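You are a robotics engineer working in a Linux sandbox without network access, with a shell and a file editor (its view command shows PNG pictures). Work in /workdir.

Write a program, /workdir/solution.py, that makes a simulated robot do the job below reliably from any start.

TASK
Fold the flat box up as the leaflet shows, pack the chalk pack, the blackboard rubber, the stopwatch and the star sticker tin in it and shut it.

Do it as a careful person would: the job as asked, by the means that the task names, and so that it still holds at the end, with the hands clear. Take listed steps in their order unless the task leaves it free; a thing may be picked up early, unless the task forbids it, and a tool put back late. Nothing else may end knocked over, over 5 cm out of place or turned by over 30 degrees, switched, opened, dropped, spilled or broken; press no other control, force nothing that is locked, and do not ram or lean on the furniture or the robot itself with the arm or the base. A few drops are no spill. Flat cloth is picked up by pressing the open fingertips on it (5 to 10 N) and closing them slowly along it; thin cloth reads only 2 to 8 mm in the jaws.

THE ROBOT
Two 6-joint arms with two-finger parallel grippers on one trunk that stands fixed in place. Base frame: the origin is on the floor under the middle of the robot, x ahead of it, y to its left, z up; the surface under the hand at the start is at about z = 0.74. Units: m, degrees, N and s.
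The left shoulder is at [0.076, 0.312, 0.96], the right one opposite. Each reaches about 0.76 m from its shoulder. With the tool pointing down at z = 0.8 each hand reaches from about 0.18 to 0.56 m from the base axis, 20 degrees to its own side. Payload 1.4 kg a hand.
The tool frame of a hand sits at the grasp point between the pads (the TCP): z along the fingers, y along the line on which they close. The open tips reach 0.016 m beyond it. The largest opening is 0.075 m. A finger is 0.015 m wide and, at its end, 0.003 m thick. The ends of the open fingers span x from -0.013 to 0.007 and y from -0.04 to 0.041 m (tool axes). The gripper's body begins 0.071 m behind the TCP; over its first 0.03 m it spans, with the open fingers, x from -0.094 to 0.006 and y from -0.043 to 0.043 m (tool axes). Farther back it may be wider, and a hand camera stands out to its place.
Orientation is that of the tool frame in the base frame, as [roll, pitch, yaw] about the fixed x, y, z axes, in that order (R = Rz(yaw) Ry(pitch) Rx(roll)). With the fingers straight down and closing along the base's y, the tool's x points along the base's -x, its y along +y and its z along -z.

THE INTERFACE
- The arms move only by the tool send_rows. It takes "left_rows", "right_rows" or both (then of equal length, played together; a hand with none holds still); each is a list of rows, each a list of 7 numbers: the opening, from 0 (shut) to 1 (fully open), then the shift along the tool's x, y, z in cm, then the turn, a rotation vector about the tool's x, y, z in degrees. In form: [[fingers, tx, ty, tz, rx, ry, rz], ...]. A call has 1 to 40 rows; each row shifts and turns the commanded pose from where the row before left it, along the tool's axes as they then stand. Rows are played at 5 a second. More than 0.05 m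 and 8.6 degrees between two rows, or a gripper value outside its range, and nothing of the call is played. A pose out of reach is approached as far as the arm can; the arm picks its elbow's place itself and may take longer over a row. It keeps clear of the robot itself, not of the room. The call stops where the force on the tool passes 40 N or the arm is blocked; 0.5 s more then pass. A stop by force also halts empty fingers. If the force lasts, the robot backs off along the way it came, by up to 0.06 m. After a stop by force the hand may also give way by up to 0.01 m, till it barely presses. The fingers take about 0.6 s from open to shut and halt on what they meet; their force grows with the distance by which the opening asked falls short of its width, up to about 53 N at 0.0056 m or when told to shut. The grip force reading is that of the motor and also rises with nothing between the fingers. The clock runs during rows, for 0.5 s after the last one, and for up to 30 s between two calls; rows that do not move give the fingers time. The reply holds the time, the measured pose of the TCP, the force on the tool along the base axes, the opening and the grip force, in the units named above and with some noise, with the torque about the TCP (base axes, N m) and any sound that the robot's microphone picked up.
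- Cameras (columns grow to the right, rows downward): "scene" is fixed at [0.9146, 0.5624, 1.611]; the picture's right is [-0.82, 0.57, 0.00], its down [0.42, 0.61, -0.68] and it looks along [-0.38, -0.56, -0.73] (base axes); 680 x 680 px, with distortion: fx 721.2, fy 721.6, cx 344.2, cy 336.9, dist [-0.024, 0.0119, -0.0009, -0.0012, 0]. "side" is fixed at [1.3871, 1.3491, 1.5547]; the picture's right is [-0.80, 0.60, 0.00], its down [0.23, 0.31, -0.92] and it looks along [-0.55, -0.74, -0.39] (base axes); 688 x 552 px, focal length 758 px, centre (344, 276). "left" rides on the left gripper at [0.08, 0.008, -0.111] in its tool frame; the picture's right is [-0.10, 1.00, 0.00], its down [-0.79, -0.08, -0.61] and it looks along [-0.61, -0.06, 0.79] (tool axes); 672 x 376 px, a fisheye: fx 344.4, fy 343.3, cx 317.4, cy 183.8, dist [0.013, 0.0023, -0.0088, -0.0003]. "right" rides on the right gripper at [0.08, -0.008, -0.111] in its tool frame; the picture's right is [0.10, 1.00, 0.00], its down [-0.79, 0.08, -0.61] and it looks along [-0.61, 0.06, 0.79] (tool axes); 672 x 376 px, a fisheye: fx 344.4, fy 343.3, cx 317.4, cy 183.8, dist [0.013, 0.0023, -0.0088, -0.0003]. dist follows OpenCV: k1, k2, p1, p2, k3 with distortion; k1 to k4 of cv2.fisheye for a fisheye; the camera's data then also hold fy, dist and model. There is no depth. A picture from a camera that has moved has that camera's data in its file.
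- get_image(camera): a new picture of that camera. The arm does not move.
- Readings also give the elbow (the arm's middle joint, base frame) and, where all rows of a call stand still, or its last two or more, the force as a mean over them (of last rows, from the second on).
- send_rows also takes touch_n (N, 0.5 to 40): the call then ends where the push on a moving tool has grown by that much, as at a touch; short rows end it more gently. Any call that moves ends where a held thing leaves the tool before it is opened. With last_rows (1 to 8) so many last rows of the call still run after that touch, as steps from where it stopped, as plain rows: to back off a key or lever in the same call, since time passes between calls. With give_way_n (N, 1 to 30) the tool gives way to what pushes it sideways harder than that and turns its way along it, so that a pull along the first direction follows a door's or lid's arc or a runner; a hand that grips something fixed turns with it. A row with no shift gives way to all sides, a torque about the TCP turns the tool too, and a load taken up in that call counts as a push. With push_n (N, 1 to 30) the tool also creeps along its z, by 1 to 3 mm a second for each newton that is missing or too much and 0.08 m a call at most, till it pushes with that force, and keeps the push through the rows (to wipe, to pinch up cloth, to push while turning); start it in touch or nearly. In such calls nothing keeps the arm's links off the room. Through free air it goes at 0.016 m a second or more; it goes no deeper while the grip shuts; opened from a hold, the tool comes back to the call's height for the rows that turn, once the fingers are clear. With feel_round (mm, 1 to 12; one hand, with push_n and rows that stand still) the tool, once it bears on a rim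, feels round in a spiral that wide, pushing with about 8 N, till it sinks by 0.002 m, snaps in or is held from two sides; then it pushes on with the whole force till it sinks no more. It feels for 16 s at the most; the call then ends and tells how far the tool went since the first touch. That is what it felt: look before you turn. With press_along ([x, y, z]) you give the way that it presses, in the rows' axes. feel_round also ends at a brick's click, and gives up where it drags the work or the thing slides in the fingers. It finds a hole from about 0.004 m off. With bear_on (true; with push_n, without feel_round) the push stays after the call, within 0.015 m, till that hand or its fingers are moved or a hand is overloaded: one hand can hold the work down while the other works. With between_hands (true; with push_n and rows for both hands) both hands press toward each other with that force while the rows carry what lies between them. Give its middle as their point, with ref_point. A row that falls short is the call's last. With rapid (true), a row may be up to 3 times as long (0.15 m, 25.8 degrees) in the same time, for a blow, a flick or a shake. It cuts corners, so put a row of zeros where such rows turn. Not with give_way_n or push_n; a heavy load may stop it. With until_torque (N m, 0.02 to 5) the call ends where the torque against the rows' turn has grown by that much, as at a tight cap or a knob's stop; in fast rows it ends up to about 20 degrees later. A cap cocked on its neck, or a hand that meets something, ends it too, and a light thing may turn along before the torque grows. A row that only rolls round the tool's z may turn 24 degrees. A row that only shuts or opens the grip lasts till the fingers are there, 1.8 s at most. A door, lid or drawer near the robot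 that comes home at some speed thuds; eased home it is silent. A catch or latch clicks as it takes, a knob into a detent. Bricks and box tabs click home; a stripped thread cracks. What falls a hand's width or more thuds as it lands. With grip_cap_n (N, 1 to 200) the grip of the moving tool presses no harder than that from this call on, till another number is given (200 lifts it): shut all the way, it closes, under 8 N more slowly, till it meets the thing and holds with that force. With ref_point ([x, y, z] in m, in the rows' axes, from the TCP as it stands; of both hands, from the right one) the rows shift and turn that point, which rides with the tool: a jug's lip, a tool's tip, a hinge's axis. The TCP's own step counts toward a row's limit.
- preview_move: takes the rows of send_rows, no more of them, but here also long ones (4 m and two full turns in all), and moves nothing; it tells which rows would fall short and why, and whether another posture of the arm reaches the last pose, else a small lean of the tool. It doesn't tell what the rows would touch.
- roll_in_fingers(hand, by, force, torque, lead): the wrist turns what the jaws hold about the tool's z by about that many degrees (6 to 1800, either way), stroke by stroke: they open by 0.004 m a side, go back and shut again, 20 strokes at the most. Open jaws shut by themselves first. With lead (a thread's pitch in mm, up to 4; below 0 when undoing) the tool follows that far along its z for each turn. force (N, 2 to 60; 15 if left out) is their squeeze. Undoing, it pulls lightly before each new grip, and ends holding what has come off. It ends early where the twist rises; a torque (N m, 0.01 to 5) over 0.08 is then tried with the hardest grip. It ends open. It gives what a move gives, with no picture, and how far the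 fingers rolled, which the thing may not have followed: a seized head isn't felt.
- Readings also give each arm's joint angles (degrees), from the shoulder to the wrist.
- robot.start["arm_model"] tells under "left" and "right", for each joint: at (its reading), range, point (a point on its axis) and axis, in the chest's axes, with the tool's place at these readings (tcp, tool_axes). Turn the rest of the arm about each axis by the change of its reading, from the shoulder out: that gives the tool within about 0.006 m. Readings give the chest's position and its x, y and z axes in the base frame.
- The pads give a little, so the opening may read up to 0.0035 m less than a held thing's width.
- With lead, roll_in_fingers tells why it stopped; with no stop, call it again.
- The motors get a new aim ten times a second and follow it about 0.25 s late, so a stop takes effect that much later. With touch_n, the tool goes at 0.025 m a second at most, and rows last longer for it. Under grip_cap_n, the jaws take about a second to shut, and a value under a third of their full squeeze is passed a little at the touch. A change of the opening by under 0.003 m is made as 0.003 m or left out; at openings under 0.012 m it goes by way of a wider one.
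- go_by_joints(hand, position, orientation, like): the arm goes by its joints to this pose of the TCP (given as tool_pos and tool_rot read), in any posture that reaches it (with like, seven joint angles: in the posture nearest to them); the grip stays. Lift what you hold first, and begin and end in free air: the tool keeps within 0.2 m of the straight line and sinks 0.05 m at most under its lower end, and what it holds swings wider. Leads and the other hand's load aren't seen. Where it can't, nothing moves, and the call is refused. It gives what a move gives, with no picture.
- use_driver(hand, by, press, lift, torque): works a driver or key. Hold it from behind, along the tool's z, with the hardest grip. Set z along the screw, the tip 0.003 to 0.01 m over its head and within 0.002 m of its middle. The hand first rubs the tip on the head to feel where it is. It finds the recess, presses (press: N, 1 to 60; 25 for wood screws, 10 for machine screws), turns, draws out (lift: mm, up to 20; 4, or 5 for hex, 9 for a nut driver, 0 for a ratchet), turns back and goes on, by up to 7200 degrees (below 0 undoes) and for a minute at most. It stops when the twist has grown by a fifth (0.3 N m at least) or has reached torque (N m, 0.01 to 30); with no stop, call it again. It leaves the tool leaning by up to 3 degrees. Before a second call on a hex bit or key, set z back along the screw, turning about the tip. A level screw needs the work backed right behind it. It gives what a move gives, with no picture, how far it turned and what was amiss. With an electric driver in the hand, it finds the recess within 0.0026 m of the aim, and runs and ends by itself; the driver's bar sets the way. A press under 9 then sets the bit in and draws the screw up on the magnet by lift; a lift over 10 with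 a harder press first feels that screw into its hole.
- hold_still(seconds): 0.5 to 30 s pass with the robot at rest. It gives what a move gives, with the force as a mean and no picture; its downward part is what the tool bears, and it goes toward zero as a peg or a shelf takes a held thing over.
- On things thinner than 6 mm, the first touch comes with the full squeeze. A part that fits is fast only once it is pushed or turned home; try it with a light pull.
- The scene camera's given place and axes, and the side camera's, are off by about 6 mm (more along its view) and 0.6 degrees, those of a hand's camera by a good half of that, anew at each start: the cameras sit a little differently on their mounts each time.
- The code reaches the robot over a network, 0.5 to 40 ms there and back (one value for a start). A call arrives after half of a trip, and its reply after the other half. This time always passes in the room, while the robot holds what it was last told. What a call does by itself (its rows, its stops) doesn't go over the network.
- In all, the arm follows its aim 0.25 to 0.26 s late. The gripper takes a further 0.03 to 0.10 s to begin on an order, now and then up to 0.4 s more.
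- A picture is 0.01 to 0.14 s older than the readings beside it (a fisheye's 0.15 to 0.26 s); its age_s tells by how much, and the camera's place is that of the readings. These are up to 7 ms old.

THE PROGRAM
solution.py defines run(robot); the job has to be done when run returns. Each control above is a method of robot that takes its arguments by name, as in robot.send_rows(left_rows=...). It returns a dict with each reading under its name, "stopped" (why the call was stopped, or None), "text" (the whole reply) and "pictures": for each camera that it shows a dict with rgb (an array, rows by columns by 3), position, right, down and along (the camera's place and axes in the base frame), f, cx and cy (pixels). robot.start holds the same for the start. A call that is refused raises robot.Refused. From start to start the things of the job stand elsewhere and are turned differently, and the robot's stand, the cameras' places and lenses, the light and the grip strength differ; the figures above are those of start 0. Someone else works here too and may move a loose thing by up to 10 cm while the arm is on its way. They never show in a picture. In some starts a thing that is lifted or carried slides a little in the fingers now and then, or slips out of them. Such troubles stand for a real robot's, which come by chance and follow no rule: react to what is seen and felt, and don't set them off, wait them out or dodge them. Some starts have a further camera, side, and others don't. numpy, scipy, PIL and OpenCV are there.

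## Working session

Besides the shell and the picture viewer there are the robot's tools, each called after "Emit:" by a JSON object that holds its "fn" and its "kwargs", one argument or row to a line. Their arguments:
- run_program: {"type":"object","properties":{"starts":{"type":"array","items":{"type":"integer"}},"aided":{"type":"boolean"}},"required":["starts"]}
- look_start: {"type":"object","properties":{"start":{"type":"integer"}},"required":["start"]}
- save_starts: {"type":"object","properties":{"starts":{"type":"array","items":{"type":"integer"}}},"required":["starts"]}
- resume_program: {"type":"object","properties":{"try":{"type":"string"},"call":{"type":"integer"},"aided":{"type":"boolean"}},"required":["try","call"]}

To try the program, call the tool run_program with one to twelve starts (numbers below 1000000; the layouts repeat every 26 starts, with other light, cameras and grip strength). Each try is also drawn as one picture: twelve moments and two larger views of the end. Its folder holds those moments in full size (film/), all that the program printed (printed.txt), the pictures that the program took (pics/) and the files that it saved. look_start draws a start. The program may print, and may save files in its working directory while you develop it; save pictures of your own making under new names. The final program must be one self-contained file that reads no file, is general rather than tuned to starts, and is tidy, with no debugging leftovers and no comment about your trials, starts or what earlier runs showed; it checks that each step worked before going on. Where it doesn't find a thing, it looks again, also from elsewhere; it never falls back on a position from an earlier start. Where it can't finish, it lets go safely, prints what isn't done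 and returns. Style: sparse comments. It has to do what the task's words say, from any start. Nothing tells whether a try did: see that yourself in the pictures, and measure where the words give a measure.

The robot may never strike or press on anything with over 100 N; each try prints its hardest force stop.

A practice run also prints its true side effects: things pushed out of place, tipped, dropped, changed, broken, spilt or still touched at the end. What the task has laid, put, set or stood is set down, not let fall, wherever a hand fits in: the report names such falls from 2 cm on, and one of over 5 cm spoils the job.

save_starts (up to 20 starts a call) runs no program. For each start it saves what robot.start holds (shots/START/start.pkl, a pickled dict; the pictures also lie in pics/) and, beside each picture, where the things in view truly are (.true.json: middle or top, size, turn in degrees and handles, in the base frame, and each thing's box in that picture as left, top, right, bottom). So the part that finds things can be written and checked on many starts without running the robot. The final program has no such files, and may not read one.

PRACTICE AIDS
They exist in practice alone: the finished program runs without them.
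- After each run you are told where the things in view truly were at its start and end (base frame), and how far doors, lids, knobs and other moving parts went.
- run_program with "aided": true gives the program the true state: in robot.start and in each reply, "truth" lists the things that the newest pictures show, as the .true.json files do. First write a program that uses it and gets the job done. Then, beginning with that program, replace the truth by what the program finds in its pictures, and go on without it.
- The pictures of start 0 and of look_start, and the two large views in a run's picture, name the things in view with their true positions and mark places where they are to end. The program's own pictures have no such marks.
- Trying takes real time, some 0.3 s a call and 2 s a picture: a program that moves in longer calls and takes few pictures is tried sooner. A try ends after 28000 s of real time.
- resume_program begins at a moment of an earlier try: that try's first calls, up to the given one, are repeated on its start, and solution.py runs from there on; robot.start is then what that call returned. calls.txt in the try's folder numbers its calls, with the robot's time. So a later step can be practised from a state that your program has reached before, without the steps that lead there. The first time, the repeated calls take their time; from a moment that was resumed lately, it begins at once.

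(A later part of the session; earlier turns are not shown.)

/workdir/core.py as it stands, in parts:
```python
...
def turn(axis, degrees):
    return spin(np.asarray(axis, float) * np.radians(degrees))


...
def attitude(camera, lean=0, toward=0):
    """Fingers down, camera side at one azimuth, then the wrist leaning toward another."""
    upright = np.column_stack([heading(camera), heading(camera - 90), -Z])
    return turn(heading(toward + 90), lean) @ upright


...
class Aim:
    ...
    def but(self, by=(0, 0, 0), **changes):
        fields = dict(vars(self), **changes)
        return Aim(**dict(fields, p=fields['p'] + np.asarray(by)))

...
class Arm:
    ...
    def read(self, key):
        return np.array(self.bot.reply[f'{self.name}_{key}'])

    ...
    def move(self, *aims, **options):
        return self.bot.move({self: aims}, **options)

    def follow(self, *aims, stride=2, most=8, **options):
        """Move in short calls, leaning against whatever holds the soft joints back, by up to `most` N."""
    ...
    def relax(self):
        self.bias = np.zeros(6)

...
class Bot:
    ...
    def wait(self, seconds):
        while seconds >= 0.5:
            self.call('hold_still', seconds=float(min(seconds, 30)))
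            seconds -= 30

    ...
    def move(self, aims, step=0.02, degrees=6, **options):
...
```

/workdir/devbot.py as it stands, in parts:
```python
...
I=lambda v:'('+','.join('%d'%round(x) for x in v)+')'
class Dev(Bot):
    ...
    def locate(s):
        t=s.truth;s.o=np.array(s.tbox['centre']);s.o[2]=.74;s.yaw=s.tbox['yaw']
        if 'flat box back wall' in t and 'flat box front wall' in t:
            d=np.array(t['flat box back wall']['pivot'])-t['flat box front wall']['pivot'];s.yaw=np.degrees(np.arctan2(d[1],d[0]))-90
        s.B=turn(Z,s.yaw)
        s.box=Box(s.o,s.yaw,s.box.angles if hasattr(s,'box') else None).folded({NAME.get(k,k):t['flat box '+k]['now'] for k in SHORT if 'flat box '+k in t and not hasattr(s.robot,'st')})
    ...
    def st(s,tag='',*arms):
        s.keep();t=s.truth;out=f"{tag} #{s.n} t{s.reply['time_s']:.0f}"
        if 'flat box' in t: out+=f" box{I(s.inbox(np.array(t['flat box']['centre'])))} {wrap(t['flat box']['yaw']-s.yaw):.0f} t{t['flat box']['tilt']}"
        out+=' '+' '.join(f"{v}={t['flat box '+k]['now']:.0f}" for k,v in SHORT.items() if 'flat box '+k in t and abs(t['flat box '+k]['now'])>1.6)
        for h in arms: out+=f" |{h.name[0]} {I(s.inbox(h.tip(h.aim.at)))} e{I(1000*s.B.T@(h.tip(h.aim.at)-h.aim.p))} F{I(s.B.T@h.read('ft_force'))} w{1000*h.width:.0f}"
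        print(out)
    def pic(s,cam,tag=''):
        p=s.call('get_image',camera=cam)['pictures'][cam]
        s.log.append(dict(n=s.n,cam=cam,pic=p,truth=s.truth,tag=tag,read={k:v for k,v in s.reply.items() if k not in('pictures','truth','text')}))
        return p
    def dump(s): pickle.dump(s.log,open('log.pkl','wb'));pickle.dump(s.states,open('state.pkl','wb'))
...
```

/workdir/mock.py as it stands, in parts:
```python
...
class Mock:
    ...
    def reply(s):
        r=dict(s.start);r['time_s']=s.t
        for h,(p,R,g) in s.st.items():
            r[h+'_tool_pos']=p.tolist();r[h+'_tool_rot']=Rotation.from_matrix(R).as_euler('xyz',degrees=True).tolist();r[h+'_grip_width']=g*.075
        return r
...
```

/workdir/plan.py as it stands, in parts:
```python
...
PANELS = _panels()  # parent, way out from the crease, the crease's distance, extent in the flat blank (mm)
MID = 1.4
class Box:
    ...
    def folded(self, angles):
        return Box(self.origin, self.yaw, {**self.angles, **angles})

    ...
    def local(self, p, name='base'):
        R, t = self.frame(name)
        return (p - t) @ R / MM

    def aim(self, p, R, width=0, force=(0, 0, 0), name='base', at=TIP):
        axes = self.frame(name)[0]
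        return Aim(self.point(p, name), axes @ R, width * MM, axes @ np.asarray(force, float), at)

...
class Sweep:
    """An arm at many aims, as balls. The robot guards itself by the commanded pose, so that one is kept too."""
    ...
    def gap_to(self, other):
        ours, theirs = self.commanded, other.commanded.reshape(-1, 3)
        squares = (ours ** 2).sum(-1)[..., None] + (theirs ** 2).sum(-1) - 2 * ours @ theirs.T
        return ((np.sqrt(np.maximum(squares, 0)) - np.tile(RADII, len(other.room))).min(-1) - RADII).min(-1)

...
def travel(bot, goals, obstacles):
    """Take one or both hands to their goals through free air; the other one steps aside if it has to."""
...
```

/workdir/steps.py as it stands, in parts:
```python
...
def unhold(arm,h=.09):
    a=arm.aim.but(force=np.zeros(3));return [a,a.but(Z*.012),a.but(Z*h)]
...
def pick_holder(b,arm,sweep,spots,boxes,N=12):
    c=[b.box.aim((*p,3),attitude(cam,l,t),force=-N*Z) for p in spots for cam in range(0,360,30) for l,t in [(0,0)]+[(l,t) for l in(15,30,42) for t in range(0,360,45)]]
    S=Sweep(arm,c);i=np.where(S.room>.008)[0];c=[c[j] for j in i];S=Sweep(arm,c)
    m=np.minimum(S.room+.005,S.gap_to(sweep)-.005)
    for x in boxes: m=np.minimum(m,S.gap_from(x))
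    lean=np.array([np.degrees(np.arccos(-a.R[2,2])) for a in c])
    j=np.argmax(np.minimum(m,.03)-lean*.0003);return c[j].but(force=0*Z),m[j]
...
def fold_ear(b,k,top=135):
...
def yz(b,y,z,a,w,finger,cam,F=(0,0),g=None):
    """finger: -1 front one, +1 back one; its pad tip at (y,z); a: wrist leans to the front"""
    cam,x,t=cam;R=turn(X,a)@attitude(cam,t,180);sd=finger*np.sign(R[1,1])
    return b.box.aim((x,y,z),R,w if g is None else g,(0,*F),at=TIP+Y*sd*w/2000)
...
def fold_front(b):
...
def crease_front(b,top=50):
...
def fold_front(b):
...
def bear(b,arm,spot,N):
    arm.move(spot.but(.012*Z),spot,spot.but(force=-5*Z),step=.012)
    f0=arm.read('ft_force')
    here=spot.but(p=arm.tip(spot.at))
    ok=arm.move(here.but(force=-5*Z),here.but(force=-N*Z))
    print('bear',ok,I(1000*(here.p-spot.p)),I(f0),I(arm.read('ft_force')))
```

Emit:
{"fn": "resume_program", "kwargs": {
  "try": "030_start14",
  "call": 192,
  "aided": true
}}

```text
start 14: the program ran to its end; ended at 585 s after 50 calls; force stops 0; side effects: desk box inner is still touched; picture: runs/032_start14/film.png
truly, at the start (base frame, m): flat box middle [0.364, -0.112, 0.741], turned -132.0 degrees; chalk pack middle [0.488, 0.113, 0.754], turned 51.0 degrees; flat box inside top [0.366, -0.113, 0.743], turned -132.0 degrees; blackboard rubber middle [0.558, 0.051, 0.754], turned 44.0 degrees; stopwatch middle [0.563, 0.197, 0.753], turned 58.0 degrees; star sticker tin middle [0.633, 0.132, 0.753], turned 33.0 degrees; flat box front wall middle [0.282, -0.038, 0.741], turned to -0.0 degrees (shut 90.0, open 0.0); flat box right side middle [0.28, -0.206, 0.741], turned to 0.0 degrees (shut 90.0, open 0.0); flat box wall top middle [0.261, -0.019, 0.741], turned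 to -0.0 degrees (shut 90.0, open 0.0); flat box left front ear middle [0.365, 0.057, 0.741], turned to -0.0 degrees (shut 90.0, open 0.0); flat box right front ear middle [0.196, -0.131, 0.741], turned to -0.0 degrees (shut 90.0, open 0.0); flat box inner wall middle [0.241, -0.001, 0.741], turned to -0.0 degrees (shut 90.0, open 0.0); flat box back wall middle [0.447, -0.187, 0.741], turned to -0.0 degrees (shut 90.0, open 0.0); flat box left side middle [0.449, -0.018, 0.741], turned to 0.0 degrees (shut 90.0, open 0.0); flat box right back ear middle [0.362, -0.28, 0.741], turned to 0.0 degrees (shut 90.0, open 0.0); desk things tray middle [0.558, 0.119, 0.746], turned 48.0 degrees
truly, at the end (base frame, m): flat box middle [0.395, -0.154, 0.741], turned -132.0 degrees; chalk pack middle [0.488, 0.113, 0.754], turned 51.0 degrees; flat box inside top [0.396, -0.155, 0.743], turned -132.0 degrees; blackboard rubber middle [0.558, 0.051, 0.754], turned 44.0 degrees; stopwatch middle [0.563, 0.197, 0.753], turned 58.0 degrees; star sticker tin middle [0.633, 0.132, 0.753], turned 33.0 degrees; flat box inner wall middle [0.323, -0.088, 0.815], turned to 7.1 degrees (shut 90.0, open 0.0); flat box wall top middle [0.316, -0.082, 0.789], turned to 38.4 degrees (shut 90.0, open 0.0); flat box front wall middle [0.323, -0.089, 0.764], turned to 64.5 degrees (shut 90.0, open 0.0); flat box left front ear middle [0.383, -0.037, 0.772], turned to 82.1 degrees (shut 90.0, open 0.0); flat box right side middle [0.325, -0.232, 0.766], turned to 81.7 degrees (shut 90.0, open 0.0); flat box right back ear middle [0.409, -0.271, 0.77], turned to 78.5 degrees (shut 90.0, open 0.0); flat box right front ear middle [0.28, -0.153, 0.77], turned to 84.2 degrees (shut 90.0, open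 0.0); flat box left side middle [0.467, -0.074, 0.766], turned to 76.9 degrees (shut 90.0, open 0.0); flat box back wall middle [0.478, -0.228, 0.741], turned to -0.0 degrees (shut 90.0, open 0.0); flat box left back ear middle [0.515, -0.153, 0.771], turned to 78.8 degrees (shut 90.0, open 0.0)
truly, parts that move: flat box front wall turns from 90 (shut) to 0 (open) degrees: -0 at the start, -0 to 95.1 on the way, 64.5 at the end; flat box right side turns from 90 (shut) to 0 (open) degrees: 0 at the start, 0 to 81.9 on the way, 81.7 at the end; flat box wall top turns from 90 (shut) to 0 (open) degrees: -0 at the start, -0 to 64.5 on the way, 38.4 at the end; flat box left front ear turns from 90 (shut) to 0 (open) degrees: -0 at the start, -0 to 120.6 on the way, 82.1 at the end; flat box right front ear turns from 90 (shut) to 0 (open) degrees: -0 at the start, -0 to 122.1 on the way, 84.2 at the end; flat box inner wall turns from 90 (shut) to 0 (open) degrees: -0 at the start, -0 to 20.2 on the way, 7.1 at the end; flat box back wall turns from 90 (shut) to 0 (open) degrees: -0 at the start, -0.1 to 0.1 on the way, -0 at the end; flat box left side turns from 90 (shut) to 0 (open) degrees: 0 at the start, 0 to 81.9 on the way, 76.9 at the end
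(0, -60, 15) -0.0013193799382863742
(65,25,3) 27
bear True (-2,-3,0) (2,0,0) (4,2,11)
down #202 t562 box(0,0,1) -0 t0 Ls=77 Rs=82 LF=76 RF=79 LB=79 RB=78 F=19 |l (-58,-212,15) e(2,-4,3) F(1,-1,4) w0 |r (70,26,2) e(2,1,-1) F(-3,2,10) w0
up #214 t569 box(2,4,1) -0 t0 Ls=73 Rs=78 LF=87 RF=87 LB=79 RB=78 F=81 T=6 I=6 |l (-31,-92,86) e(-1,-1,-4) F(-2,-7,0) w62
over #224 t574 box(2,4,1) -1 t0 Ls=78 Rs=78 LF=116 RF=117 LB=79 RB=78 F=95 T=55 I=14 |l (-28,-46,61) e(2,-1,3) F(-2,-6,10) w52
over2 #230 t578 box(2,4,1) -1 t0 Ls=80 Rs=80 LF=119 RF=119 LB=79 RB=78 F=94 T=58 I=20 |l (-28,-45,55) e(2,9,28) F(-4,-9,19) w35
in #234 t580 box(2,4,1) -1 t0 Ls=81 Rs=81 LF=121 RF=121 LB=79 RB=78 F=94 T=63 I=16 |l (-27,-50,53) e(3,26,38) F(-4,-6,20) w13
pinch #236 t581 box(2,4,1) -1 t0 Ls=82 Rs=82 LF=119 RF=119 LB=79 RB=78 F=93 T=64 I=16 |l (-28,-48,55) e(2,28,40) F(-2,-5,11) w0
off #238 t583 box(2,4,1) -1 t0 Ls=77 Rs=82 LF=85 RF=86 LB=79 RB=78 F=73 T=39 I=7 |l (-29,-92,90) e(1,-9,0) F(-1,-4,-3) w30
done #240 t585 box(3,18,2) -1 t0 Ls=77 Rs=82 LF=82 RF=84 LB=79 RB=78 F=65 T=38 I=7
```

```bash
cd /workdir
ls runs; cut -c1-170 runs/021_start14/printed.txt | head -60; cut -c1-170 runs/022_start14/printed.txt | head -40
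```

```text
003_start0
004_start10
005_start10
006_start14
007_start14
008_start14
009_start14
010_start14
011_start14
012_start14
013_start14
014_start14
015_start14
016_start14
017_start14
018_start14
019_start14
020_start14
021_start14
022_start14
023_start14
024_start14
025_start14
026_start14
027_start14
028_start14
029_start14
030_start14
031_start14
032_start14
free #4 box(-10,2,1) -1 t0 Ls=27 Rs=64 B=3 LF=1 RB=-2
later #5 box(-10,2,1) -1 t0 Ls=27 Rs=64 B=3 LF=1 RB=-2
top 120 T-0.01 #11 box(0,0,1) -1 t0 Ls=27 Rs=122 B=3 LF=1 RB=-4 |r (86,19,34) e(-2,-1,0) a-10 F(8,-3,2) w0
rest #13 box(0,0,1) -1 t0 Ls=27 Rs=66 B=2 LF=1 RB=-1
top 120 T0.01 #15 box(0,0,1) -1 t0 Ls=27 Rs=126 B=2 LF=1 RB=-3 |r (82,20,34) e(-6,0,0) a-11 F(7,-2,1) w0
held T0.04 #16 box(-1,-1,1) -1 t0 Ls=27 Rs=126 B=2 LF=1 RB=-3 |r (81,20,34) e(-6,0,0) a-11 F(6,-1,2) w0
rest #18 box(-1,-1,1) -1 t0 Ls=27 Rs=74 B=2 LF=1 RB=-1
top 140 T0.04 #20 box(-1,-1,1) -1 t0 Ls=27 Rs=136 B=2 LF=1 RF=-3 RB=-4 |r (77,19,28) e(-1,-1,1) a-10 F(8,-3,6) w0
rest #22 box(-1,-1,1) -1 t0 Ls=27 Rs=77 B=2 LF=1 RF=-1 RB=-1
top 150 T-0.11 #24 box(-1,-1,1) -1 t0 Ls=27 Rs=139 B=2 LF=1 RF=-8 RB=-8 |r (76,19,26) e(3,-1,3) a-9 F(7,-1,11) w0
rest #26 box(-1,-1,1) -1 t0 Ls=27 Rs=79 B=2 LF=1 RF=-1 RB=-1
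top 160 T-0.16 #28 box(-1,-1,1) -1 t0 Ls=27 Rs=142 B=2 LF=1 RF=-15 RB=-15 |r (75,20,24) e(5,0,6) a-9 F(7,-2,14) w0
rest #30 box(-1,-1,1) -1 t0 Ls=27 Rs=81 B=2 LF=1 RF=-4 RB=-4
top 170 T-0.13 #32 box(-1,-1,1) -1 t0 Ls=27 Rs=146 B=2 LF=1 RF=-23 RB=-23 |r (73,20,22) e(6,0,10) a-9 F(6,-1,17) w0
rest #34 box(-1,-1,1) -1 t0 Ls=27 Rs=83 B=2 LF=1 RF=-10 RB=-10
top 180 T-0.09 #36 box(-1,-1,1) -1 t0 Ls=27 Rs=150 B=2 LF=1 RF=-36 RB=-36 |r (71,20,20) e(5,0,14) a-9 F(6,0,22) w0
rest #38 box(-1,-1,1) -1 t0 Ls=27 Rs=86 B=2 LF=1 RF=-22 RB=-22
free #70 t94 box(0,0,1) 0 t0 Ls=27 Rs=64 B=3
hold #74 t99 box(0,0,1) 0 t0 Ls=27 Rs=64 B=3 |r (145,8,20) e(6,-2,-12) F(-1,0,3) w0 |l (-47,-49,-3) e(-2,-9,-6) F(-1,-1,26) w0
top #76 t102 box(0,0,1) 0 t0 Ls=27 Rs=133 RB=-4 B=3 |r (85,8,21) e(5,-2,-10) F(7,-1,5) w0
held #77 t131 box(0,0,1) 0 t0 Ls=27 Rs=135 RF=-2 RB=-4 B=3 |r (84,8,21) e(4,-2,-10) F(5,-1,4) w0
rest #79 t133 box(0,0,1) 0 t0 Ls=27 Rs=80 B=2 |r (127,8,24) e(4,-2,-12) F(-4,3,-1) w0
off #81 t135 box(0,0,1) 0 t0 Ls=27 Rs=80 B=2
hold #85 t140 box(1,0,1) 0 t0 Ls=24 Rs=80 B=3 |l (-155,-7,18) e(-2,3,7) F(0,0,2) w0 |r (57,25,-5) e(12,-5,-8) F(6,-2,37) w0
  stopped 87 stopped in row 14 (right hand): the force on the tool passed its limit at 40 N (the readings are from after the stop); the commanded pose is now the measured
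top #87 t143 box(26,5,1) 4 t0 Ls=41 Rs=80 B=3 |l (-112,-9,43) e(0,0,0) F(-1,1,0) w0
held #91 t265 box(26,5,1) 4 t0 Ls=41 Rs=80 B=3 |l (-110,-8,44) e(2,1,1) F(0,0,0) w0
rest #93 t268 box(26,5,1) 4 t0 Ls=41 Rs=80 B=3 |l (-119,-8,38) e(4,2,2) F(0,5,0) w0
off #95 t270 box(26,5,1) 4 t0 Ls=41 Rs=80 B=3 lid=-2
```

View /workdir/runs/032_start14/film/11_585s.png

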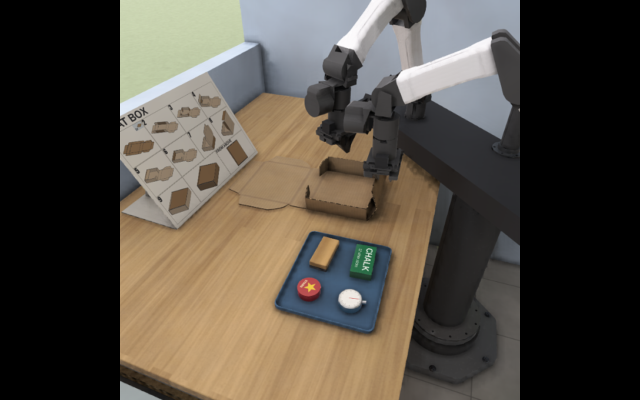

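```bash
cd /workdir && cat >> steps.py <<'E'
def side_plan(b,k,cam,y,top,lean0=10):
    s=1 if 'right' in k else -1;th0=b.box.angles[k]
    def at(th,gap=0,F=0):
        t=np.radians(th);u=np.array([s*np.cos(t),0,np.sin(t)]);v=np.array([-s*np.sin(t),0,np.cos(t)])
        lean=np.interp(th,[30,75,110],[35,lean0,0]);R=turn(Y,s*lean)@attitude(cam)
        off=np.interp(th,[90,120,150],[5,3.5,2.5])
        return b.box.aim(np.array([s*101.5,y,MID])+np.interp(th,[90,130],[36,40])*u-(off+gap)*v,R,0,F*v)
    return at,[at(th0,15).but(.05*Z),at(th0,15)]+[at(t) for t in np.arange(th0,top+1,10)]
def overfold(b,k,top=152,F=22):
    best=[]
    for P in(b.left,b.right):
        for cam in(90,-90):
            for y in(-45,0,45):
                at,path=side_plan(b,k,cam,y,top);S=Sweep(P,path)
                if S.room.min()<.005: continue
                H=b.left if P is b.right else b.right
                h,m=pick_holder(b,H,S,[(x,y) for x in(-60,0,60) for y in(-115,-50,50,112,170)],[b.box.folded({k:a}) for a in(80,120,150)],20)
                best.append((min(m,S.room.min()+.01,.03)-abs(y)*1e-4,P,H,at,path,h,(P.name,cam,y)))
    m,P,H,at,path,h,info=max(best,key=lambda x:x[0]);print(k,info,round(m*1000),I(b.box.local(h.p)))
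    travel(b,{P:path[0],H:h.but(.08*Z)},[b.box]);bear(b,H,h,20);P.move(path[1])
    th0=b.box.angles[k]
    P.follow(*[at(t) for t in np.linspace(th0,135,8)],stride=4);b.st('135',P)
    for t in(141,147,150,top,top,top):
        P.follow(at(t),most=35);b.st(str(t),P)
    b.wait(30);b.st('held',P);P.relax()
    P.move(*[at(t) for t in np.linspace(top,90,7)],at(90,12),at(90,12).but(.05*Z));H.move(*unhold(H));b.locate();b.st('off')
E
cat > e9.py <<'E'
def run(robot):
    b=Dev(robot,14,98,'023_start14');L,R=b.left,b.right;A=b.A
    try:
        b.box=b.box.folded({'left side':77,'right side':81})
        overfold(b,'right side');overfold(b,'left side')
    finally: b.dump()
E
cat core.py plan.py devbot.py steps.py e9.py > solution.py; python mock.py 14 .383 -.15 -132
```

```text
right side ('right', -90, 0) 28 (0,-115,3)
bear True (-8,14,-21) (0,0,0) (0,0,0)
135; 141; 147; 150; 152; 152; 152; held; off; left side ('right', 90, -45) 18 (0,-115,3)
bear True (-10,11,-21) (0,0,0) (0,0,0)
135; 141; 147; 150; 152; 152; 152; held; off; MOCK END 111.9
```

Emit:
{"fn": "resume_program", "kwargs": {
  "try": "023_start14",
  "call": 98,
  "aided": true
}}

```text
start 14: the program crashed; ended at 363 s after 34 calls; force stops 0; side effects: none; picture: runs/033_start14/film.png
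truly, at the start (base frame, m): flat box middle [0.364, -0.112, 0.741], turned -132.0 degrees; chalk pack middle [0.488, 0.113, 0.754], turned 51.0 degrees; flat box inside top [0.366, -0.113, 0.743], turned -132.0 degrees; blackboard rubber middle [0.558, 0.051, 0.754], turned 44.0 degrees; stopwatch middle [0.563, 0.197, 0.753], turned 58.0 degrees; star sticker tin middle [0.633, 0.132, 0.753], turned 33.0 degrees; flat box front wall middle [0.282, -0.038, 0.741], turned to -0.0 degrees (shut 90.0, open 0.0); flat box right side middle [0.28, -0.206, 0.741], turned to 0.0 degrees (shut 90.0, open 0.0); flat box wall top middle [0.261, -0.019, 0.741], turned to -0.0 degrees (shut 90.0, open 0.0); flat box left front ear middle [0.365, 0.057, 0.741], turned to -0.0 degrees (shut 90.0, open 0.0); flat box right front ear middle [0.196, -0.131, 0.741], turned to -0.0 degrees (shut 90.0, open 0.0); flat box inner wall middle [0.241, -0.001, 0.741], turned to -0.0 degrees (shut 90.0, open 0.0); flat box back wall middle [0.447, -0.187, 0.741], turned to -0.0 degrees (shut 90.0, open 0.0); flat box left side middle [0.449, -0.018, 0.741], turned to 0.0 degrees (shut 90.0, open 0.0); flat box right back ear middle [0.362, -0.28, 0.741], turned to 0.0 degrees (shut 90.0, open 0.0); desk things tray middle [0.558, 0.119, 0.746], turned 48.0 degrees
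truly, at the end (base frame, m): flat box middle [0.383, -0.155, 0.742], turned -132.0 degrees; chalk pack middle [0.488, 0.113, 0.754], turned 51.0 degrees; flat box inside top [0.385, -0.156, 0.743], turned -132.0 degrees; blackboard rubber middle [0.558, 0.051, 0.754], turned 44.0 degrees; stopwatch middle [0.563, 0.197, 0.753], turned 58.0 degrees; star sticker tin middle [0.633, 0.132, 0.753], turned 33.0 degrees; flat box right side middle [0.315, -0.231, 0.766], turned to 88.5 degrees (shut 90.0, open 0.0); flat box front wall middle [0.3, -0.081, 0.742], turned to -0.0 degrees (shut 90.0, open 0.0); flat box wall top middle [0.28, -0.062, 0.742], turned to 0.1 degrees (shut 90.0, open 0.0); flat box inner wall middle [0.259, -0.044, 0.742], turned to -0.0 degrees (shut 90.0, open 0.0); flat box right back ear middle [0.393, -0.309, 0.766], turned to -13.6 degrees (shut 90.0, open 0.0); flat box left front ear middle [0.371, 0.0, 0.765], turned to 0.4 degrees (shut 90.0, open 0.0); flat box right front ear middle [0.228, -0.162, 0.766], turned to -13.3 degrees (shut 90.0, open 0.0); flat box left side middle [0.455, -0.075, 0.765], turned to 76.6 degrees (shut 90.0, open 0.0); flat box back wall middle [0.466, -0.229, 0.742], turned to 2.3 degrees (shut 90.0, open 0.0); flat box right lid wing middle [0.471, -0.388, 0.744], turned to 0.0 degrees (shut 90.0, open 0.0)
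truly, parts that move: flat box front wall turns from 90 (shut) to 0 (open) degrees: -0 at the start, -0 to -0 on the way, -0 at the end; flat box right side turns from 90 (shut) to 0 (open) degrees: 0 at the start, 0 to 148.2 on the way, 88.5 at the end; flat box wall top turns from 90 (shut) to 0 (open) degrees: -0 at the start, -0 to 0.1 on the way, 0.1 at the end; flat box left front ear turns from 90 (shut) to 0 (open) degrees: -0 at the start, -0 to 0.4 on the way, 0.4 at the end; flat box right front ear turns from 90 (shut) to 0 (open) degrees: -0 at the start, -28.3 to -0 on the way, -13.3 at the end; flat box inner wall turns from 90 (shut) to 0 (open) degrees: -0 at the start, -0 to -0 on the way, -0 at the end; flat box back wall turns from 90 (shut) to 0 (open) degrees: -0 at the start, -0 to 2.3 on the way, 2.3 at the end; flat box left side turns from 90 (shut) to 0 (open) degrees: 0 at the start, 0 to 76.6 on the way, 76.6 at the end
right side ('right', -90, 0) 28 (0,-115,3)
bear True (-2,4,-1) (1,-2,4) (3,-3,15)
135 #112 t318 box(0,0,1) -0 t0 Ls=77 Rs=125 RB=-3 B=2 |r (82,1,33) e(7,1,1) F(6,-4,4) w0
141 #114 t319 box(0,0,1) -0 t0 Ls=77 Rs=134 RB=-3 B=2 |r (78,0,30) e(5,0,1) F(4,0,2) w0
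147 #116 t320 box(0,0,1) -0 t0 Ls=77 Rs=137 RF=-2 RB=-3 B=2 |r (76,0,28) e(7,0,3) F(7,-1,5) w0
150 #118 t320 box(0,0,1) -0 t0 Ls=77 Rs=138 RF=-4 RB=-5 B=2 |r (75,0,27) e(7,0,4) F(6,-1,7) w0
152 #120 t321 box(0,0,1) -0 t0 Ls=77 Rs=140 RF=-7 RB=-7 B=2 |r (74,0,26) e(6,0,4) F(8,0,9) w0
152 #122 t322 box(0,0,1) -0 t0 Ls=77 Rs=142 RF=-10 RB=-10 B=2 |r (73,0,25) e(6,0,3) F(9,0,12) w0
152 #124 t323 box(0,0,1) -0 t0 Ls=77 Rs=143 RF=-13 RB=-13 B=2 |r (72,0,25) e(5,0,2) F(10,-1,11) w0
held #125 t353 box(0,0,1) -0 t0 Ls=77 Rs=148 RF=-28 RB=-29 B=2 |r (70,0,22) e(2,0,0) F(7,2,11) w0
off #129 t358 box(0,0,2) -0 t0 Ls=77 Rs=88 RF=-13 RB=-14 B=2
left side ('right', 90, -45) 20 (0,-115,3)
Traceback (most recent call last):
  File "solution.py", line 659, in run
    overfold(b,'right side');overfold(b,'left side')
                             ~~~~~~~~^^^^^^^^^^^^^^^
  File "solution.py", line 648, in overfold
    travel(b,{P:path[0],H:h.but(.08*Z)},[b.box]);bear(b,H,h,20);P.move(path[1])
    ~~~~~~^^^^^^^^^^^^^^^^^^^^^^^^^^^^^^^^^^^^^^
  File "solution.py", line 433, in travel
    if not arms[k].move(*lines[k, a, b][0][1:], step=0.045, degrees=8):
           ~~~~~~~~~~~~^^^^^^^^^^^^^^^^^^^^^^^^^^^^^^^^^^^^^^^^^^^^^^^
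  File "solution.py", line 193, in move
    return self.bot.move({self: aims}, **options)
           ~~~~~~~~~~~~~^^^^^^^^^^^^^^^^^^^^^^^^^
  File "solution.py", line 251, in move
    self.check(part)
    ~~~~~~~~~~^^^^^^
  File "solution.py", line 465, in check
    if 'short' in t: raise Exception(('SHORT',s.n,t[t.index('('):][:110],t[:40]))
                     ^^^^^^^^^^^^^^^^^^^^^^^^^^^^^^^^^^^^^^^^^^^^^^^^^^^^^^^^^^^^
Exception: ('SHORT', 132, '(row 31: the arm would meet the other arm; short by 0.007 m and 3.0 degrees; no clear posture reaches the last', 'right hand would fall short: row 31, 32,')
```

```bash
cd /workdir
python - <<'E'
s=open('/workdir/steps.py').read()
s=s.replace("m=np.minimum(S.room+.005,S.gap_to(sweep)-.005)","m=np.minimum(S.room+.005,np.minimum(S.gap_to(sweep),Sweep(arm,[a.but(.06*Z,force=0*Z) for a in c]).gap_to(sweep))-.005)")
s=s.replace("h.but(.08*Z)","h.but(.06*Z)")
open('/workdir/steps.py','w').write(s)
E
cat > e9.py <<'E'
def run(robot):
    b=Dev(robot,14,129,'033_start14');L,R=b.left,b.right;A=b.A
    try:
        b.box=b.box.folded({'left side':77,'right side':88})
        overfold(b,'left side',154)
        b.box=b.box.folded({k:-13 for k in PANELS if 'ear' in k})
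        for k in('right front ear','left front ear'): fold_ear(b,k)
        crease_front(b)
    finally: b.dump()
E
cat core.py plan.py devbot.py steps.py e9.py > solution.py; python mock.py 14 .383 -.155 -132
```

```text
left side ('right', 90, 0) 9 (0,-115,3)
bear True (-15,20,-25) (0,0,0) (0,0,0)
135; 141; 147; 150; 154; 154; 154; held; off; right front ear ('left', 1, -13, 90, 16) 135 (0,170,3) 31
top;   REACH left row 4 / 7 [ 0.268 -0.145  0.848] [ 69.  66.  33.  80.  92. -51.] -1.0
off; left front ear ('left', 1, -13, 80, 21) 110 (-65,170,3) 34
top; off; left front ear ('left', -1, 62.699999999999996, 90, 22) 135 (-65,170,3) 34
top; off; (-90, 25, 50) 24 (-20,-116,3)
grip; tipped; back; free; MOCK END 194.8
```

```bash
cd /workdir && sed -i 's/for y in(-115,-50,50,112,170)\]/for y in(-165,-115,-50,50,112,170)]/; s/for x in(-60,0,60) for y in(-165/for x in(-80,-40,0,40,80) for y in(-165/' steps.py && cat core.py plan.py devbot.py steps.py e9.py > solution.py; python mock.py 14 .383 -.155 -132 | head -2
```

```text
left side ('right', 90, 0) 14 (-80,-165,3)
bear True (-16,14,-18) (0,0,0) (0,0,0)
```

Emit:
{"fn": "resume_program", "kwargs": {
  "try": "033_start14",
  "call": 129,
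  "aided": true
}}

```text
start 14: the program ran to its end; ended at 577 s after 99 calls; force stops 0; side effects: none; picture: runs/034_start14/film.png
truly, at the start (base frame, m): flat box middle [0.364, -0.112, 0.741], turned -132.0 degrees; chalk pack middle [0.488, 0.113, 0.754], turned 51.0 degrees; flat box inside top [0.366, -0.113, 0.743], turned -132.0 degrees; blackboard rubber middle [0.558, 0.051, 0.754], turned 44.0 degrees; stopwatch middle [0.563, 0.197, 0.753], turned 58.0 degrees; star sticker tin middle [0.633, 0.132, 0.753], turned 33.0 degrees; flat box front wall middle [0.282, -0.038, 0.741], turned to -0.0 degrees (shut 90.0, open 0.0); flat box right side middle [0.28, -0.206, 0.741], turned to 0.0 degrees (shut 90.0, open 0.0); flat box wall top middle [0.261, -0.019, 0.741], turned to -0.0 degrees (shut 90.0, open 0.0); flat box left front ear middle [0.365, 0.057, 0.741], turned to -0.0 degrees (shut 90.0, open 0.0); flat box right front ear middle [0.196, -0.131, 0.741], turned to -0.0 degrees (shut 90.0, open 0.0); flat box inner wall middle [0.241, -0.001, 0.741], turned to -0.0 degrees (shut 90.0, open 0.0); flat box back wall middle [0.447, -0.187, 0.741], turned to -0.0 degrees (shut 90.0, open 0.0); flat box left side middle [0.449, -0.018, 0.741], turned to 0.0 degrees (shut 90.0, open 0.0); flat box right back ear middle [0.362, -0.28, 0.741], turned to 0.0 degrees (shut 90.0, open 0.0); desk things tray middle [0.558, 0.119, 0.746], turned 48.0 degrees
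truly, at the end (base frame, m): flat box middle [0.385, -0.148, 0.742], turned -132.0 degrees; chalk pack middle [0.488, 0.113, 0.754], turned 51.0 degrees; flat box inside top [0.386, -0.149, 0.743], turned -132.0 degrees; blackboard rubber middle [0.558, 0.051, 0.754], turned 44.0 degrees; stopwatch middle [0.563, 0.197, 0.753], turned 58.0 degrees; star sticker tin middle [0.633, 0.132, 0.753], turned 33.0 degrees; flat box inner wall middle [0.264, -0.04, 0.769], turned to 0.1 degrees (shut 90.0, open 0.0); flat box wall top middle [0.283, -0.057, 0.759], turned to 1.4 degrees (shut 90.0, open 0.0); flat box right back ear middle [0.396, -0.301, 0.766], turned to -9.8 degrees (shut 90.0, open 0.0); flat box right side middle [0.317, -0.224, 0.766], turned to 88.8 degrees (shut 90.0, open 0.0); flat box front wall middle [0.303, -0.075, 0.75], turned to 19.7 degrees (shut 90.0, open 0.0); flat box left front ear middle [0.37, -0.031, 0.77], turned to 78.0 degrees (shut 90.0, open 0.0); flat box right front ear middle [0.27, -0.143, 0.767], turned to 79.8 degrees (shut 90.0, open 0.0); flat box back wall middle [0.468, -0.222, 0.742], turned to -0.1 degrees (shut 90.0, open 0.0); flat box right lid wing middle [0.472, -0.381, 0.742], turned to 0.0 degrees (shut 90.0, open 0.0); flat box left side middle [0.455, -0.07, 0.766], turned to 81.5 degrees (shut 90.0, open 0.0)
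truly, parts that move: flat box front wall turns from 90 (shut) to 0 (open) degrees: -0 at the start, -0.1 to 49.1 on the way, 19.7 at the end; flat box right side turns from 90 (shut) to 0 (open) degrees: 0 at the start, 0 to 148.2 on the way, 88.8 at the end; flat box wall top turns from 90 (shut) to 0 (open) degrees: -0 at the start, -0.1 to 1.7 on the way, 1.4 at the end; flat box left front ear turns from 90 (shut) to 0 (open) degrees: -0 at the start, -13.6 to 132.1 on the way, 78 at the end; flat box right front ear turns from 90 (shut) to 0 (open) degrees: -0 at the start, -28.3 to 133.9 on the way, 79.8 at the end; flat box inner wall turns from 90 (shut) to 0 (open) degrees: -0 at the start, -0 to 0.1 on the way, 0.1 at the end; flat box back wall turns from 90 (shut) to 0 (open) degrees: -0 at the start, -12 to 3.2 on the way, -0.1 at the end; flat box left side turns from 90 (shut) to 0 (open) degrees: 0 at the start, 0 to 140.4 on the way, 81.5 at the end
left side ('right', 90, 0) 14 (-80,-165,3)
bear True (-5,2,-1) (1,-1,5) (2,0,16)
135 #145 t383 box(0,0,2) -0 t0 Ls=110 Rs=88 RF=-13 LB=-2 B=2 |r (-89,1,41) e(-14,1,9) F(-7,1,0) w0
141 #147 t384 box(0,0,2) -0 t0 Ls=124 Rs=88 RF=-13 LB=-3 RB=-14 B=2 |r (-81,1,36) e(-8,1,7) F(-7,1,1) w0
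147 #149 t385 box(0,0,2) -0 t0 Ls=133 Rs=88 RF=-13 LB=-3 RB=-14 B=2 |r (-75,1,31) e(-6,1,6) F(-6,0,2) w0
150 #151 t386 box(0,0,2) -0 t0 Ls=136 Rs=88 RF=-13 LB=-3 RB=-14 B=2 |r (-75,2,29) e(-7,2,5) F(-7,1,3) w0
154 #153 t386 box(0,0,2) -0 t0 Ls=137 Rs=88 LF=-2 RF=-13 LB=-4 RB=-14 B=2 |r (-74,1,27) e(-7,1,6) F(-5,1,6) w0
154 #155 t387 box(0,0,2) -0 t0 Ls=138 Rs=88 LF=-4 RF=-13 LB=-4 RB=-14 B=2 |r (-73,1,27) e(-7,1,6) F(-6,1,7) w0
154 #157 t388 box(0,0,2) -0 t0 Ls=138 Rs=88 LF=-5 RF=-13 LB=-5 RB=-14 B=2 |r (-73,1,26) e(-7,1,5) F(-4,0,7) w0
held #158 t418 box(1,-1,2) -0 t0 Ls=140 Rs=88 LF=-9 RF=-13 LB=-9 RB=-14 B=2 |r (-72,1,26) e(-5,1,4) F(-4,0,7) w0
off #162 t424 box(0,0,2) -0 t0 Ls=84 Rs=88 RF=-13 B=2
right front ear ('left', 1, -13, 90, 15) 135 (0,170,3) 32
top #174 t456 box(-1,-1,3) -1 t1 Rs=86 RF=134 RB=-14 B=-3 lid=2 |l (71,-54,28) e(-1,-1,-2) F(5,9,-5) w2 |r (1,166,1) e(1,-4,-2) F(0,1,9) w0
off #179 t484 box(0,0,2) -0 t0 Rs=86 RF=78 RB=-14
left front ear ('left', 1, -13, 80, 24) 110 (-65,170,3) 32
top #189 t502 box(3,1,2) 1 t0 Ls=80 LF=109 RF=78 |l (-68,-69,42) e(-1,0,6) F(1,5,0) w2 |r (-63,166,1) e(2,-4,-2) F(2,-1,10) w0
off #193 t508 box(0,0,2) 0 t0 Ls=80 LF=54 RF=78
left front ear ('left', -1, 62.699999999999996, 90, 21) 135 (-65,170,3) 33
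top #203 t525 box(-1,-1,5) 0 t3 Ls=84 LF=131 RF=78 F=3 B=-12 lid=9 |l (-83,-65,33) e(0,1,3) F(-3,-8,-2) w2 |r (-65,164,1) e(0,-6,-2) F(-2,1,11) w0
off #208 t553 box(0,0,2) 0 t0 Ls=84 LF=79 RF=78
(-90, 25, 50) 22 (-20,-116,3)
grip #218 t566 box(-1,1,1) 0 t0 Ls=84 Rs=90 LF=79 RF=78 RB=-4 |l (-18,-121,1) e(2,-5,-2) F(-1,-1,22) w0 |r (103,51,30) e(2,1,4) F(2,0,2) w2
tipped #220 t568 box(-2,-29,67) 0 t49 Ls=82 Rs=89 LF=80 RF=86 RB=-4 F=49 T=2 B=-2 |l (-18,-120,1) e(2,-4,-2) F(-1,-2,20) w0 |r (101,-20,125) e(-1,-2,3) F(-3,3,0) w2
back #226 t574 box(-7,0,2) 0 t0 Rs=89 LF=78 RF=80 RB=-4 F=20 |r (98,52,31) e(-3,2,5) F(2,-6,1) w2
free #228 t577 box(0,0,2) -0 t0 Ls=82 Rs=89 LF=78 RF=80 RB=-10 F=20
```

```bash
cd /workdir && python - <<'E'
s=open('/workdir/steps.py').read()
i=s.index("    P.follow(*[at(t) for t in np.linspace(th0,135,8)],stride=4)");j=s.index("    P.move(*[at(t) for t in np.linspace(top,90,7)]")
s=s[:i]+"""    P.move(*[at(t,0,np.interp(t,[th0,135],[0,7])) for t in np.linspace(th0,135,8)]);b.st('135',P)
    for f in(10,13,F):
        P.move(at(top,0,f));b.wait(1);b.st(str(f),P)
    b.wait(10);b.st('held',P);b.wait(20);b.st('held',P)
"""+s[j:]
open('/workdir/steps.py','w').write(s)
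E
cat > e9.py <<'E'
def run(robot):
    b=Dev(robot,14,129,'033_start14');L,R=b.left,b.right;A=b.A
    try:
        b.box=b.box.folded({'left side':77,'right side':88})
        overfold(b,'left side',150,15)
        b.box=b.box.folded({k:-13 for k in PANELS if 'ear' in k})
        for k in('right front ear','left front ear','right back ear','left back ear'): fold_ear(b,k)
        crease_front(b)
        fold_front(b)
    finally: b.dump()
E
cat core.py plan.py devbot.py steps.py e9.py > solution.py; python mock.py 14 .383 -.155 -132 | cut -c1-150
```

```text
left side ('right', 90, 0) 14 (-80,-165,3)
bear True (-16,14,-18) (0,0,0) (0,0,0)
135; 10; 13; 15; held; held; off; right front ear ('left', 1, -13, 90, 16) 135 (0,170,3) 31
top;   REACH left row 4 / 7 [ 0.268 -0.145  0.848] [ 69.  66.  33.  80.  92. -51.] -1.0
off; left front ear ('left', 1, -13, 80, 21) 110 (-65,170,3) 34
top; off; left front ear ('left', -1, 62.699999999999996, 90, 22) 135 (-65,170,3) 34
top; off; right back ear ('right', -1, -13, 90, 65) 135 (-65,-165,3) 37
top; off; left back ear ('right', 1, 17, 90, 29) 135 (-65,-165,3) 37
top; off; (-90, 25, 50) 24 (-20,-116,3)
grip; tipped; back; free; (0, -60, 15) 0.006208313434626008
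(65,25,3) 21
bear True (-10,-3,-12) (0,0,0) (0,0,0)
down; up; over; over2; in; pinch; off; done; MOCK END 317.0999999999998
```

Emit:
{"fn": "resume_program", "kwargs": {
  "try": "033_start14",
  "call": 129,
  "aided": true
}}

```text
start 14: the program ran to its end; ended at 717 s after 169 calls; force stops 0; side effects: none; picture: runs/035_start14/film.png
truly, at the start (base frame, m): flat box middle [0.364, -0.112, 0.741], turned -132.0 degrees; chalk pack middle [0.488, 0.113, 0.754], turned 51.0 degrees; flat box inside top [0.366, -0.113, 0.743], turned -132.0 degrees; blackboard rubber middle [0.558, 0.051, 0.754], turned 44.0 degrees; stopwatch middle [0.563, 0.197, 0.753], turned 58.0 degrees; star sticker tin middle [0.633, 0.132, 0.753], turned 33.0 degrees; flat box front wall middle [0.282, -0.038, 0.741], turned to -0.0 degrees (shut 90.0, open 0.0); flat box right side middle [0.28, -0.206, 0.741], turned to 0.0 degrees (shut 90.0, open 0.0); flat box wall top middle [0.261, -0.019, 0.741], turned to -0.0 degrees (shut 90.0, open 0.0); flat box left front ear middle [0.365, 0.057, 0.741], turned to -0.0 degrees (shut 90.0, open 0.0); flat box right front ear middle [0.196, -0.131, 0.741], turned to -0.0 degrees (shut 90.0, open 0.0); flat box inner wall middle [0.241, -0.001, 0.741], turned to -0.0 degrees (shut 90.0, open 0.0); flat box back wall middle [0.447, -0.187, 0.741], turned to -0.0 degrees (shut 90.0, open 0.0); flat box left side middle [0.449, -0.018, 0.741], turned to 0.0 degrees (shut 90.0, open 0.0); flat box right back ear middle [0.362, -0.28, 0.741], turned to 0.0 degrees (shut 90.0, open 0.0); desk things tray middle [0.558, 0.119, 0.746], turned 48.0 degrees
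truly, at the end (base frame, m): flat box middle [0.382, -0.155, 0.742], turned -137.0 degrees; chalk pack middle [0.488, 0.113, 0.754], turned 51.0 degrees; flat box inside top [0.383, -0.156, 0.743], turned -137.0 degrees; blackboard rubber middle [0.558, 0.051, 0.754], turned 44.0 degrees; stopwatch middle [0.563, 0.197, 0.753], turned 58.0 degrees; star sticker tin middle [0.633, 0.132, 0.753], turned 33.0 degrees; flat box inner wall middle [0.315, -0.083, 0.802], turned to 33.4 degrees (shut 90.0, open 0.0); flat box wall top middle [0.303, -0.069, 0.783], turned to 53.4 degrees (shut 90.0, open 0.0); flat box left front ear middle [0.378, -0.043, 0.767], turned to 85.9 degrees (shut 90.0, open 0.0); flat box front wall middle [0.312, -0.08, 0.761], turned to 51.2 degrees (shut 90.0, open 0.0); flat box right side middle [0.307, -0.224, 0.766], turned to 88.7 degrees (shut 90.0, open 0.0); flat box right back ear middle [0.389, -0.277, 0.767], turned to 64.6 degrees (shut 90.0, open 0.0); flat box right front ear middle [0.27, -0.142, 0.767], turned to 86.3 degrees (shut 90.0, open 0.0); flat box left side middle [0.457, -0.085, 0.766], turned to 88.2 degrees (shut 90.0, open 0.0); flat box back wall middle [0.457, -0.237, 0.741], turned to -0.0 degrees (shut 90.0, open 0.0); flat box left back ear middle [0.497, -0.168, 0.767], turned to 80.1 degrees (shut 90.0, open 0.0)
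truly, parts that move: flat box front wall turns from 90 (shut) to 0 (open) degrees: -0 at the start, -2.5 to 91.8 on the way, 51.2 at the end; flat box right side turns from 90 (shut) to 0 (open) degrees: 0 at the start, 0 to 91.4 on the way, 88.7 at the end; flat box wall top turns from 90 (shut) to 0 (open) degrees: -0 at the start, -0.1 to 97.2 on the way, 53.4 at the end; flat box left front ear turns from 90 (shut) to 0 (open) degrees: -0 at the start, -27.7 to 133.4 on the way, 85.9 at the end; flat box right front ear turns from 90 (shut) to 0 (open) degrees: -0 at the start, -13.3 to 133.4 on the way, 86.3 at the end; flat box inner wall turns from 90 (shut) to 0 (open) degrees: -0 at the start, -0 to 65.1 on the way, 33.4 at the end; flat box back wall turns from 90 (shut) to 0 (open) degrees: -0 at the start, -7.4 to 2.8 on the way, -0 at the end; flat box left side turns from 90 (shut) to 0 (open) degrees: 0 at the start, 0 to 147.5 on the way, 88.2 at the end
77 LB=-13 |l (-64,-69,32) e(-2,0,2) F(0,7,-3) w2 |r (-63,168,1) e(2,-2,-2) F(-2,3,9) w0
off #189 t513 box(0,0,1) 0 t0 Ls=88 LF=55 RF=77 LB=-13 B=2
left front ear ('left', -1, 77.69999999999999, 90, 41) 135 (-65,170,3) 31
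top #199 t530 box(0,0,4) -1 t2 Ls=87 LF=133 RF=77 LB=-13 B=-7 lid=6 |l (-85,-65,32) e(-1,0,2) F(-2,-13,-1) w2 |r (-63,170,1) e(2,0,-2) F(-2,3,9) w0
off #204 t558 box(0,0,2) -1 t0 Ls=86 LF=79 RF=77 LB=-13
right back ear ('right', -1, -13, 90, 57) 135 (-65,-165,3) 37
top #214 t581 box(-4,1,2) 0 t0 Ls=86 Rs=89 LF=79 RF=77 RB=133 |r (81,69,35) e(-3,4,5) F(-4,3,-3) w2 |l (-65,-167,1) e(0,-2,-2) F(0,2,9) w0
off #219 t609 box(0,0,2) -0 t0 Rs=89 LF=79 RF=77 RB=79
left back ear ('right', 1, 17, 90, 36) 135 (-65,-165,3) 37
top #229 t625 box(0,0,2) -0 t1 Ls=88 LF=79 RF=77 LB=135 RB=79 F=-2 |r (-72,54,37) e(0,1,7) F(4,-2,-1) w2 |l (-64,-167,1) e(1,-2,-2) F(0,0,8) w0
off #234 t653 box(0,0,2) -1 t0 Ls=88 LF=79 LB=80 RB=79
(-90, 25, 50) 25 (10,-116,3)
grip #242 t670 box(0,0,1) 0 t0 Ls=88 Rs=90 LF=79 RF=77 RB=58 |l (10,-119,1) e(0,-3,-2) F(-1,-3,22) w0 |r (103,48,36) e(2,-2,10) F(0,1,5) w2
tipped #244 t673 box(-1,-28,66) 0 t48 Ls=84 Rs=89 LF=82 RF=86 RB=65 F=48 B=-2 |l (10,-119,1) e(0,-3,-2) F(-2,-4,22) w0 |r (101,-25,126) e(0,-7,4) F(-4,1,1) w2
back #250 t679 box(-6,-1,3) -1 t1 Rs=89 LF=79 RF=80 LB=80 RB=65 F=19 |r (100,48,37) e(-2,-2,11) F(3,-5,3) w2
free #252 t681 box(0,0,2) -0 t0 Rs=89 LF=79 RF=80 LB=80 RB=64 F=19
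(0, -60, 15) 0.010134545794165208
(65,25,3) 23
bear True (-3,1,0) (0,0,3) (3,0,14)
down #262 t694 box(0,0,1) -0 t0 Ls=84 Rs=89 LF=79 RF=80 LB=80 RB=64 F=19 |l (-60,-201,26) e(0,5,5) F(-1,1,2) w0 |r (67,22,2) e(0,-1,-1) F(-4,2,13) w0
up #272 t701 box(3,8,1) -1 t0 Ls=82 Rs=83 LF=87 RF=88 LB=80 RB=65 F=79 T=6 I=6 |l (-32,-91,86) e(-2,-1,-3) F(-2,-9,0) w62
over #282 t706 box(3,8,1) -1 t0 Ls=83 Rs=83 LF=101 RF=101 LB=80 RB=65 F=92 T=58 I=15 |l (-29,-45,59) e(1,0,2) F(-1,-6,9) w53
over2 #288 t709 box(3,8,1) -1 t0 Ls=90 Rs=90 LF=90 RF=90 LB=80 RB=65 F=88 T=95 I=43 |l (-29,-49,26) e(1,5,-1) F(-1,-2,5) w35
in #292 t712 box(3,8,1) -1 t0 Ls=90 Rs=90 LF=90 RF=90 LB=80 RB=65 F=89 T=96 I=63 |l (-28,-66,21) e(2,10,7) F(-2,-6,6) w18
pinch #294 t713 box(3,8,2) -1 t0 Ls=90 Rs=90 LF=90 RF=90 LB=80 RB=65 F=89 T=95 I=65 |l (-29,-64,23) e(1,11,8) F(0,-9,1) w18
off #296 t715 box(3,8,1) -1 t0 Ls=88 Rs=89 LF=86 RF=86 LB=80 RB=65 F=51 T=53 I=33 |l (-29,-80,95) e(1,3,5) F(-1,-5,-2) w30
done #298 t717 box(3,8,2) -1 t0 Ls=88 Rs=89 LF=86 RF=86 LB=80 RB=65 F=51 T=53 I=33
```

```bash
cd /workdir
cat > e9.py <<'E'
def snd(b): print('   ',[l for l in b.reply['text'].split('\n') if 'click' in l or 'sound' in l or 'heard' in l],'grip',b.left.read('gripper_force'))
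def run(robot):
    b=Dev(robot,14,292,'035_start14');L,R=b.left,b.right;A=b.A
    try:
        cam=(0,-30,0)
        L.relax()
        L.move(yz(b,-62,20,0,30,1,cam));b.st('a',L)
        L.follow(*[yz(b,-60,z,0,32,1,cam) for z in(12,6,6,6)],stride=1);b.st('low',L);b.pic('left')
        for w in(24,18,12,0,0):
            L.move(yz(b,-89,6,0,w,-1,cam));b.wait(.5);b.st(str(w),L);snd(b)
        b.pic('left')
    finally: b.dump()
E
cat core.py plan.py devbot.py steps.py e9.py > solution.py
```

```text
(no output)
```

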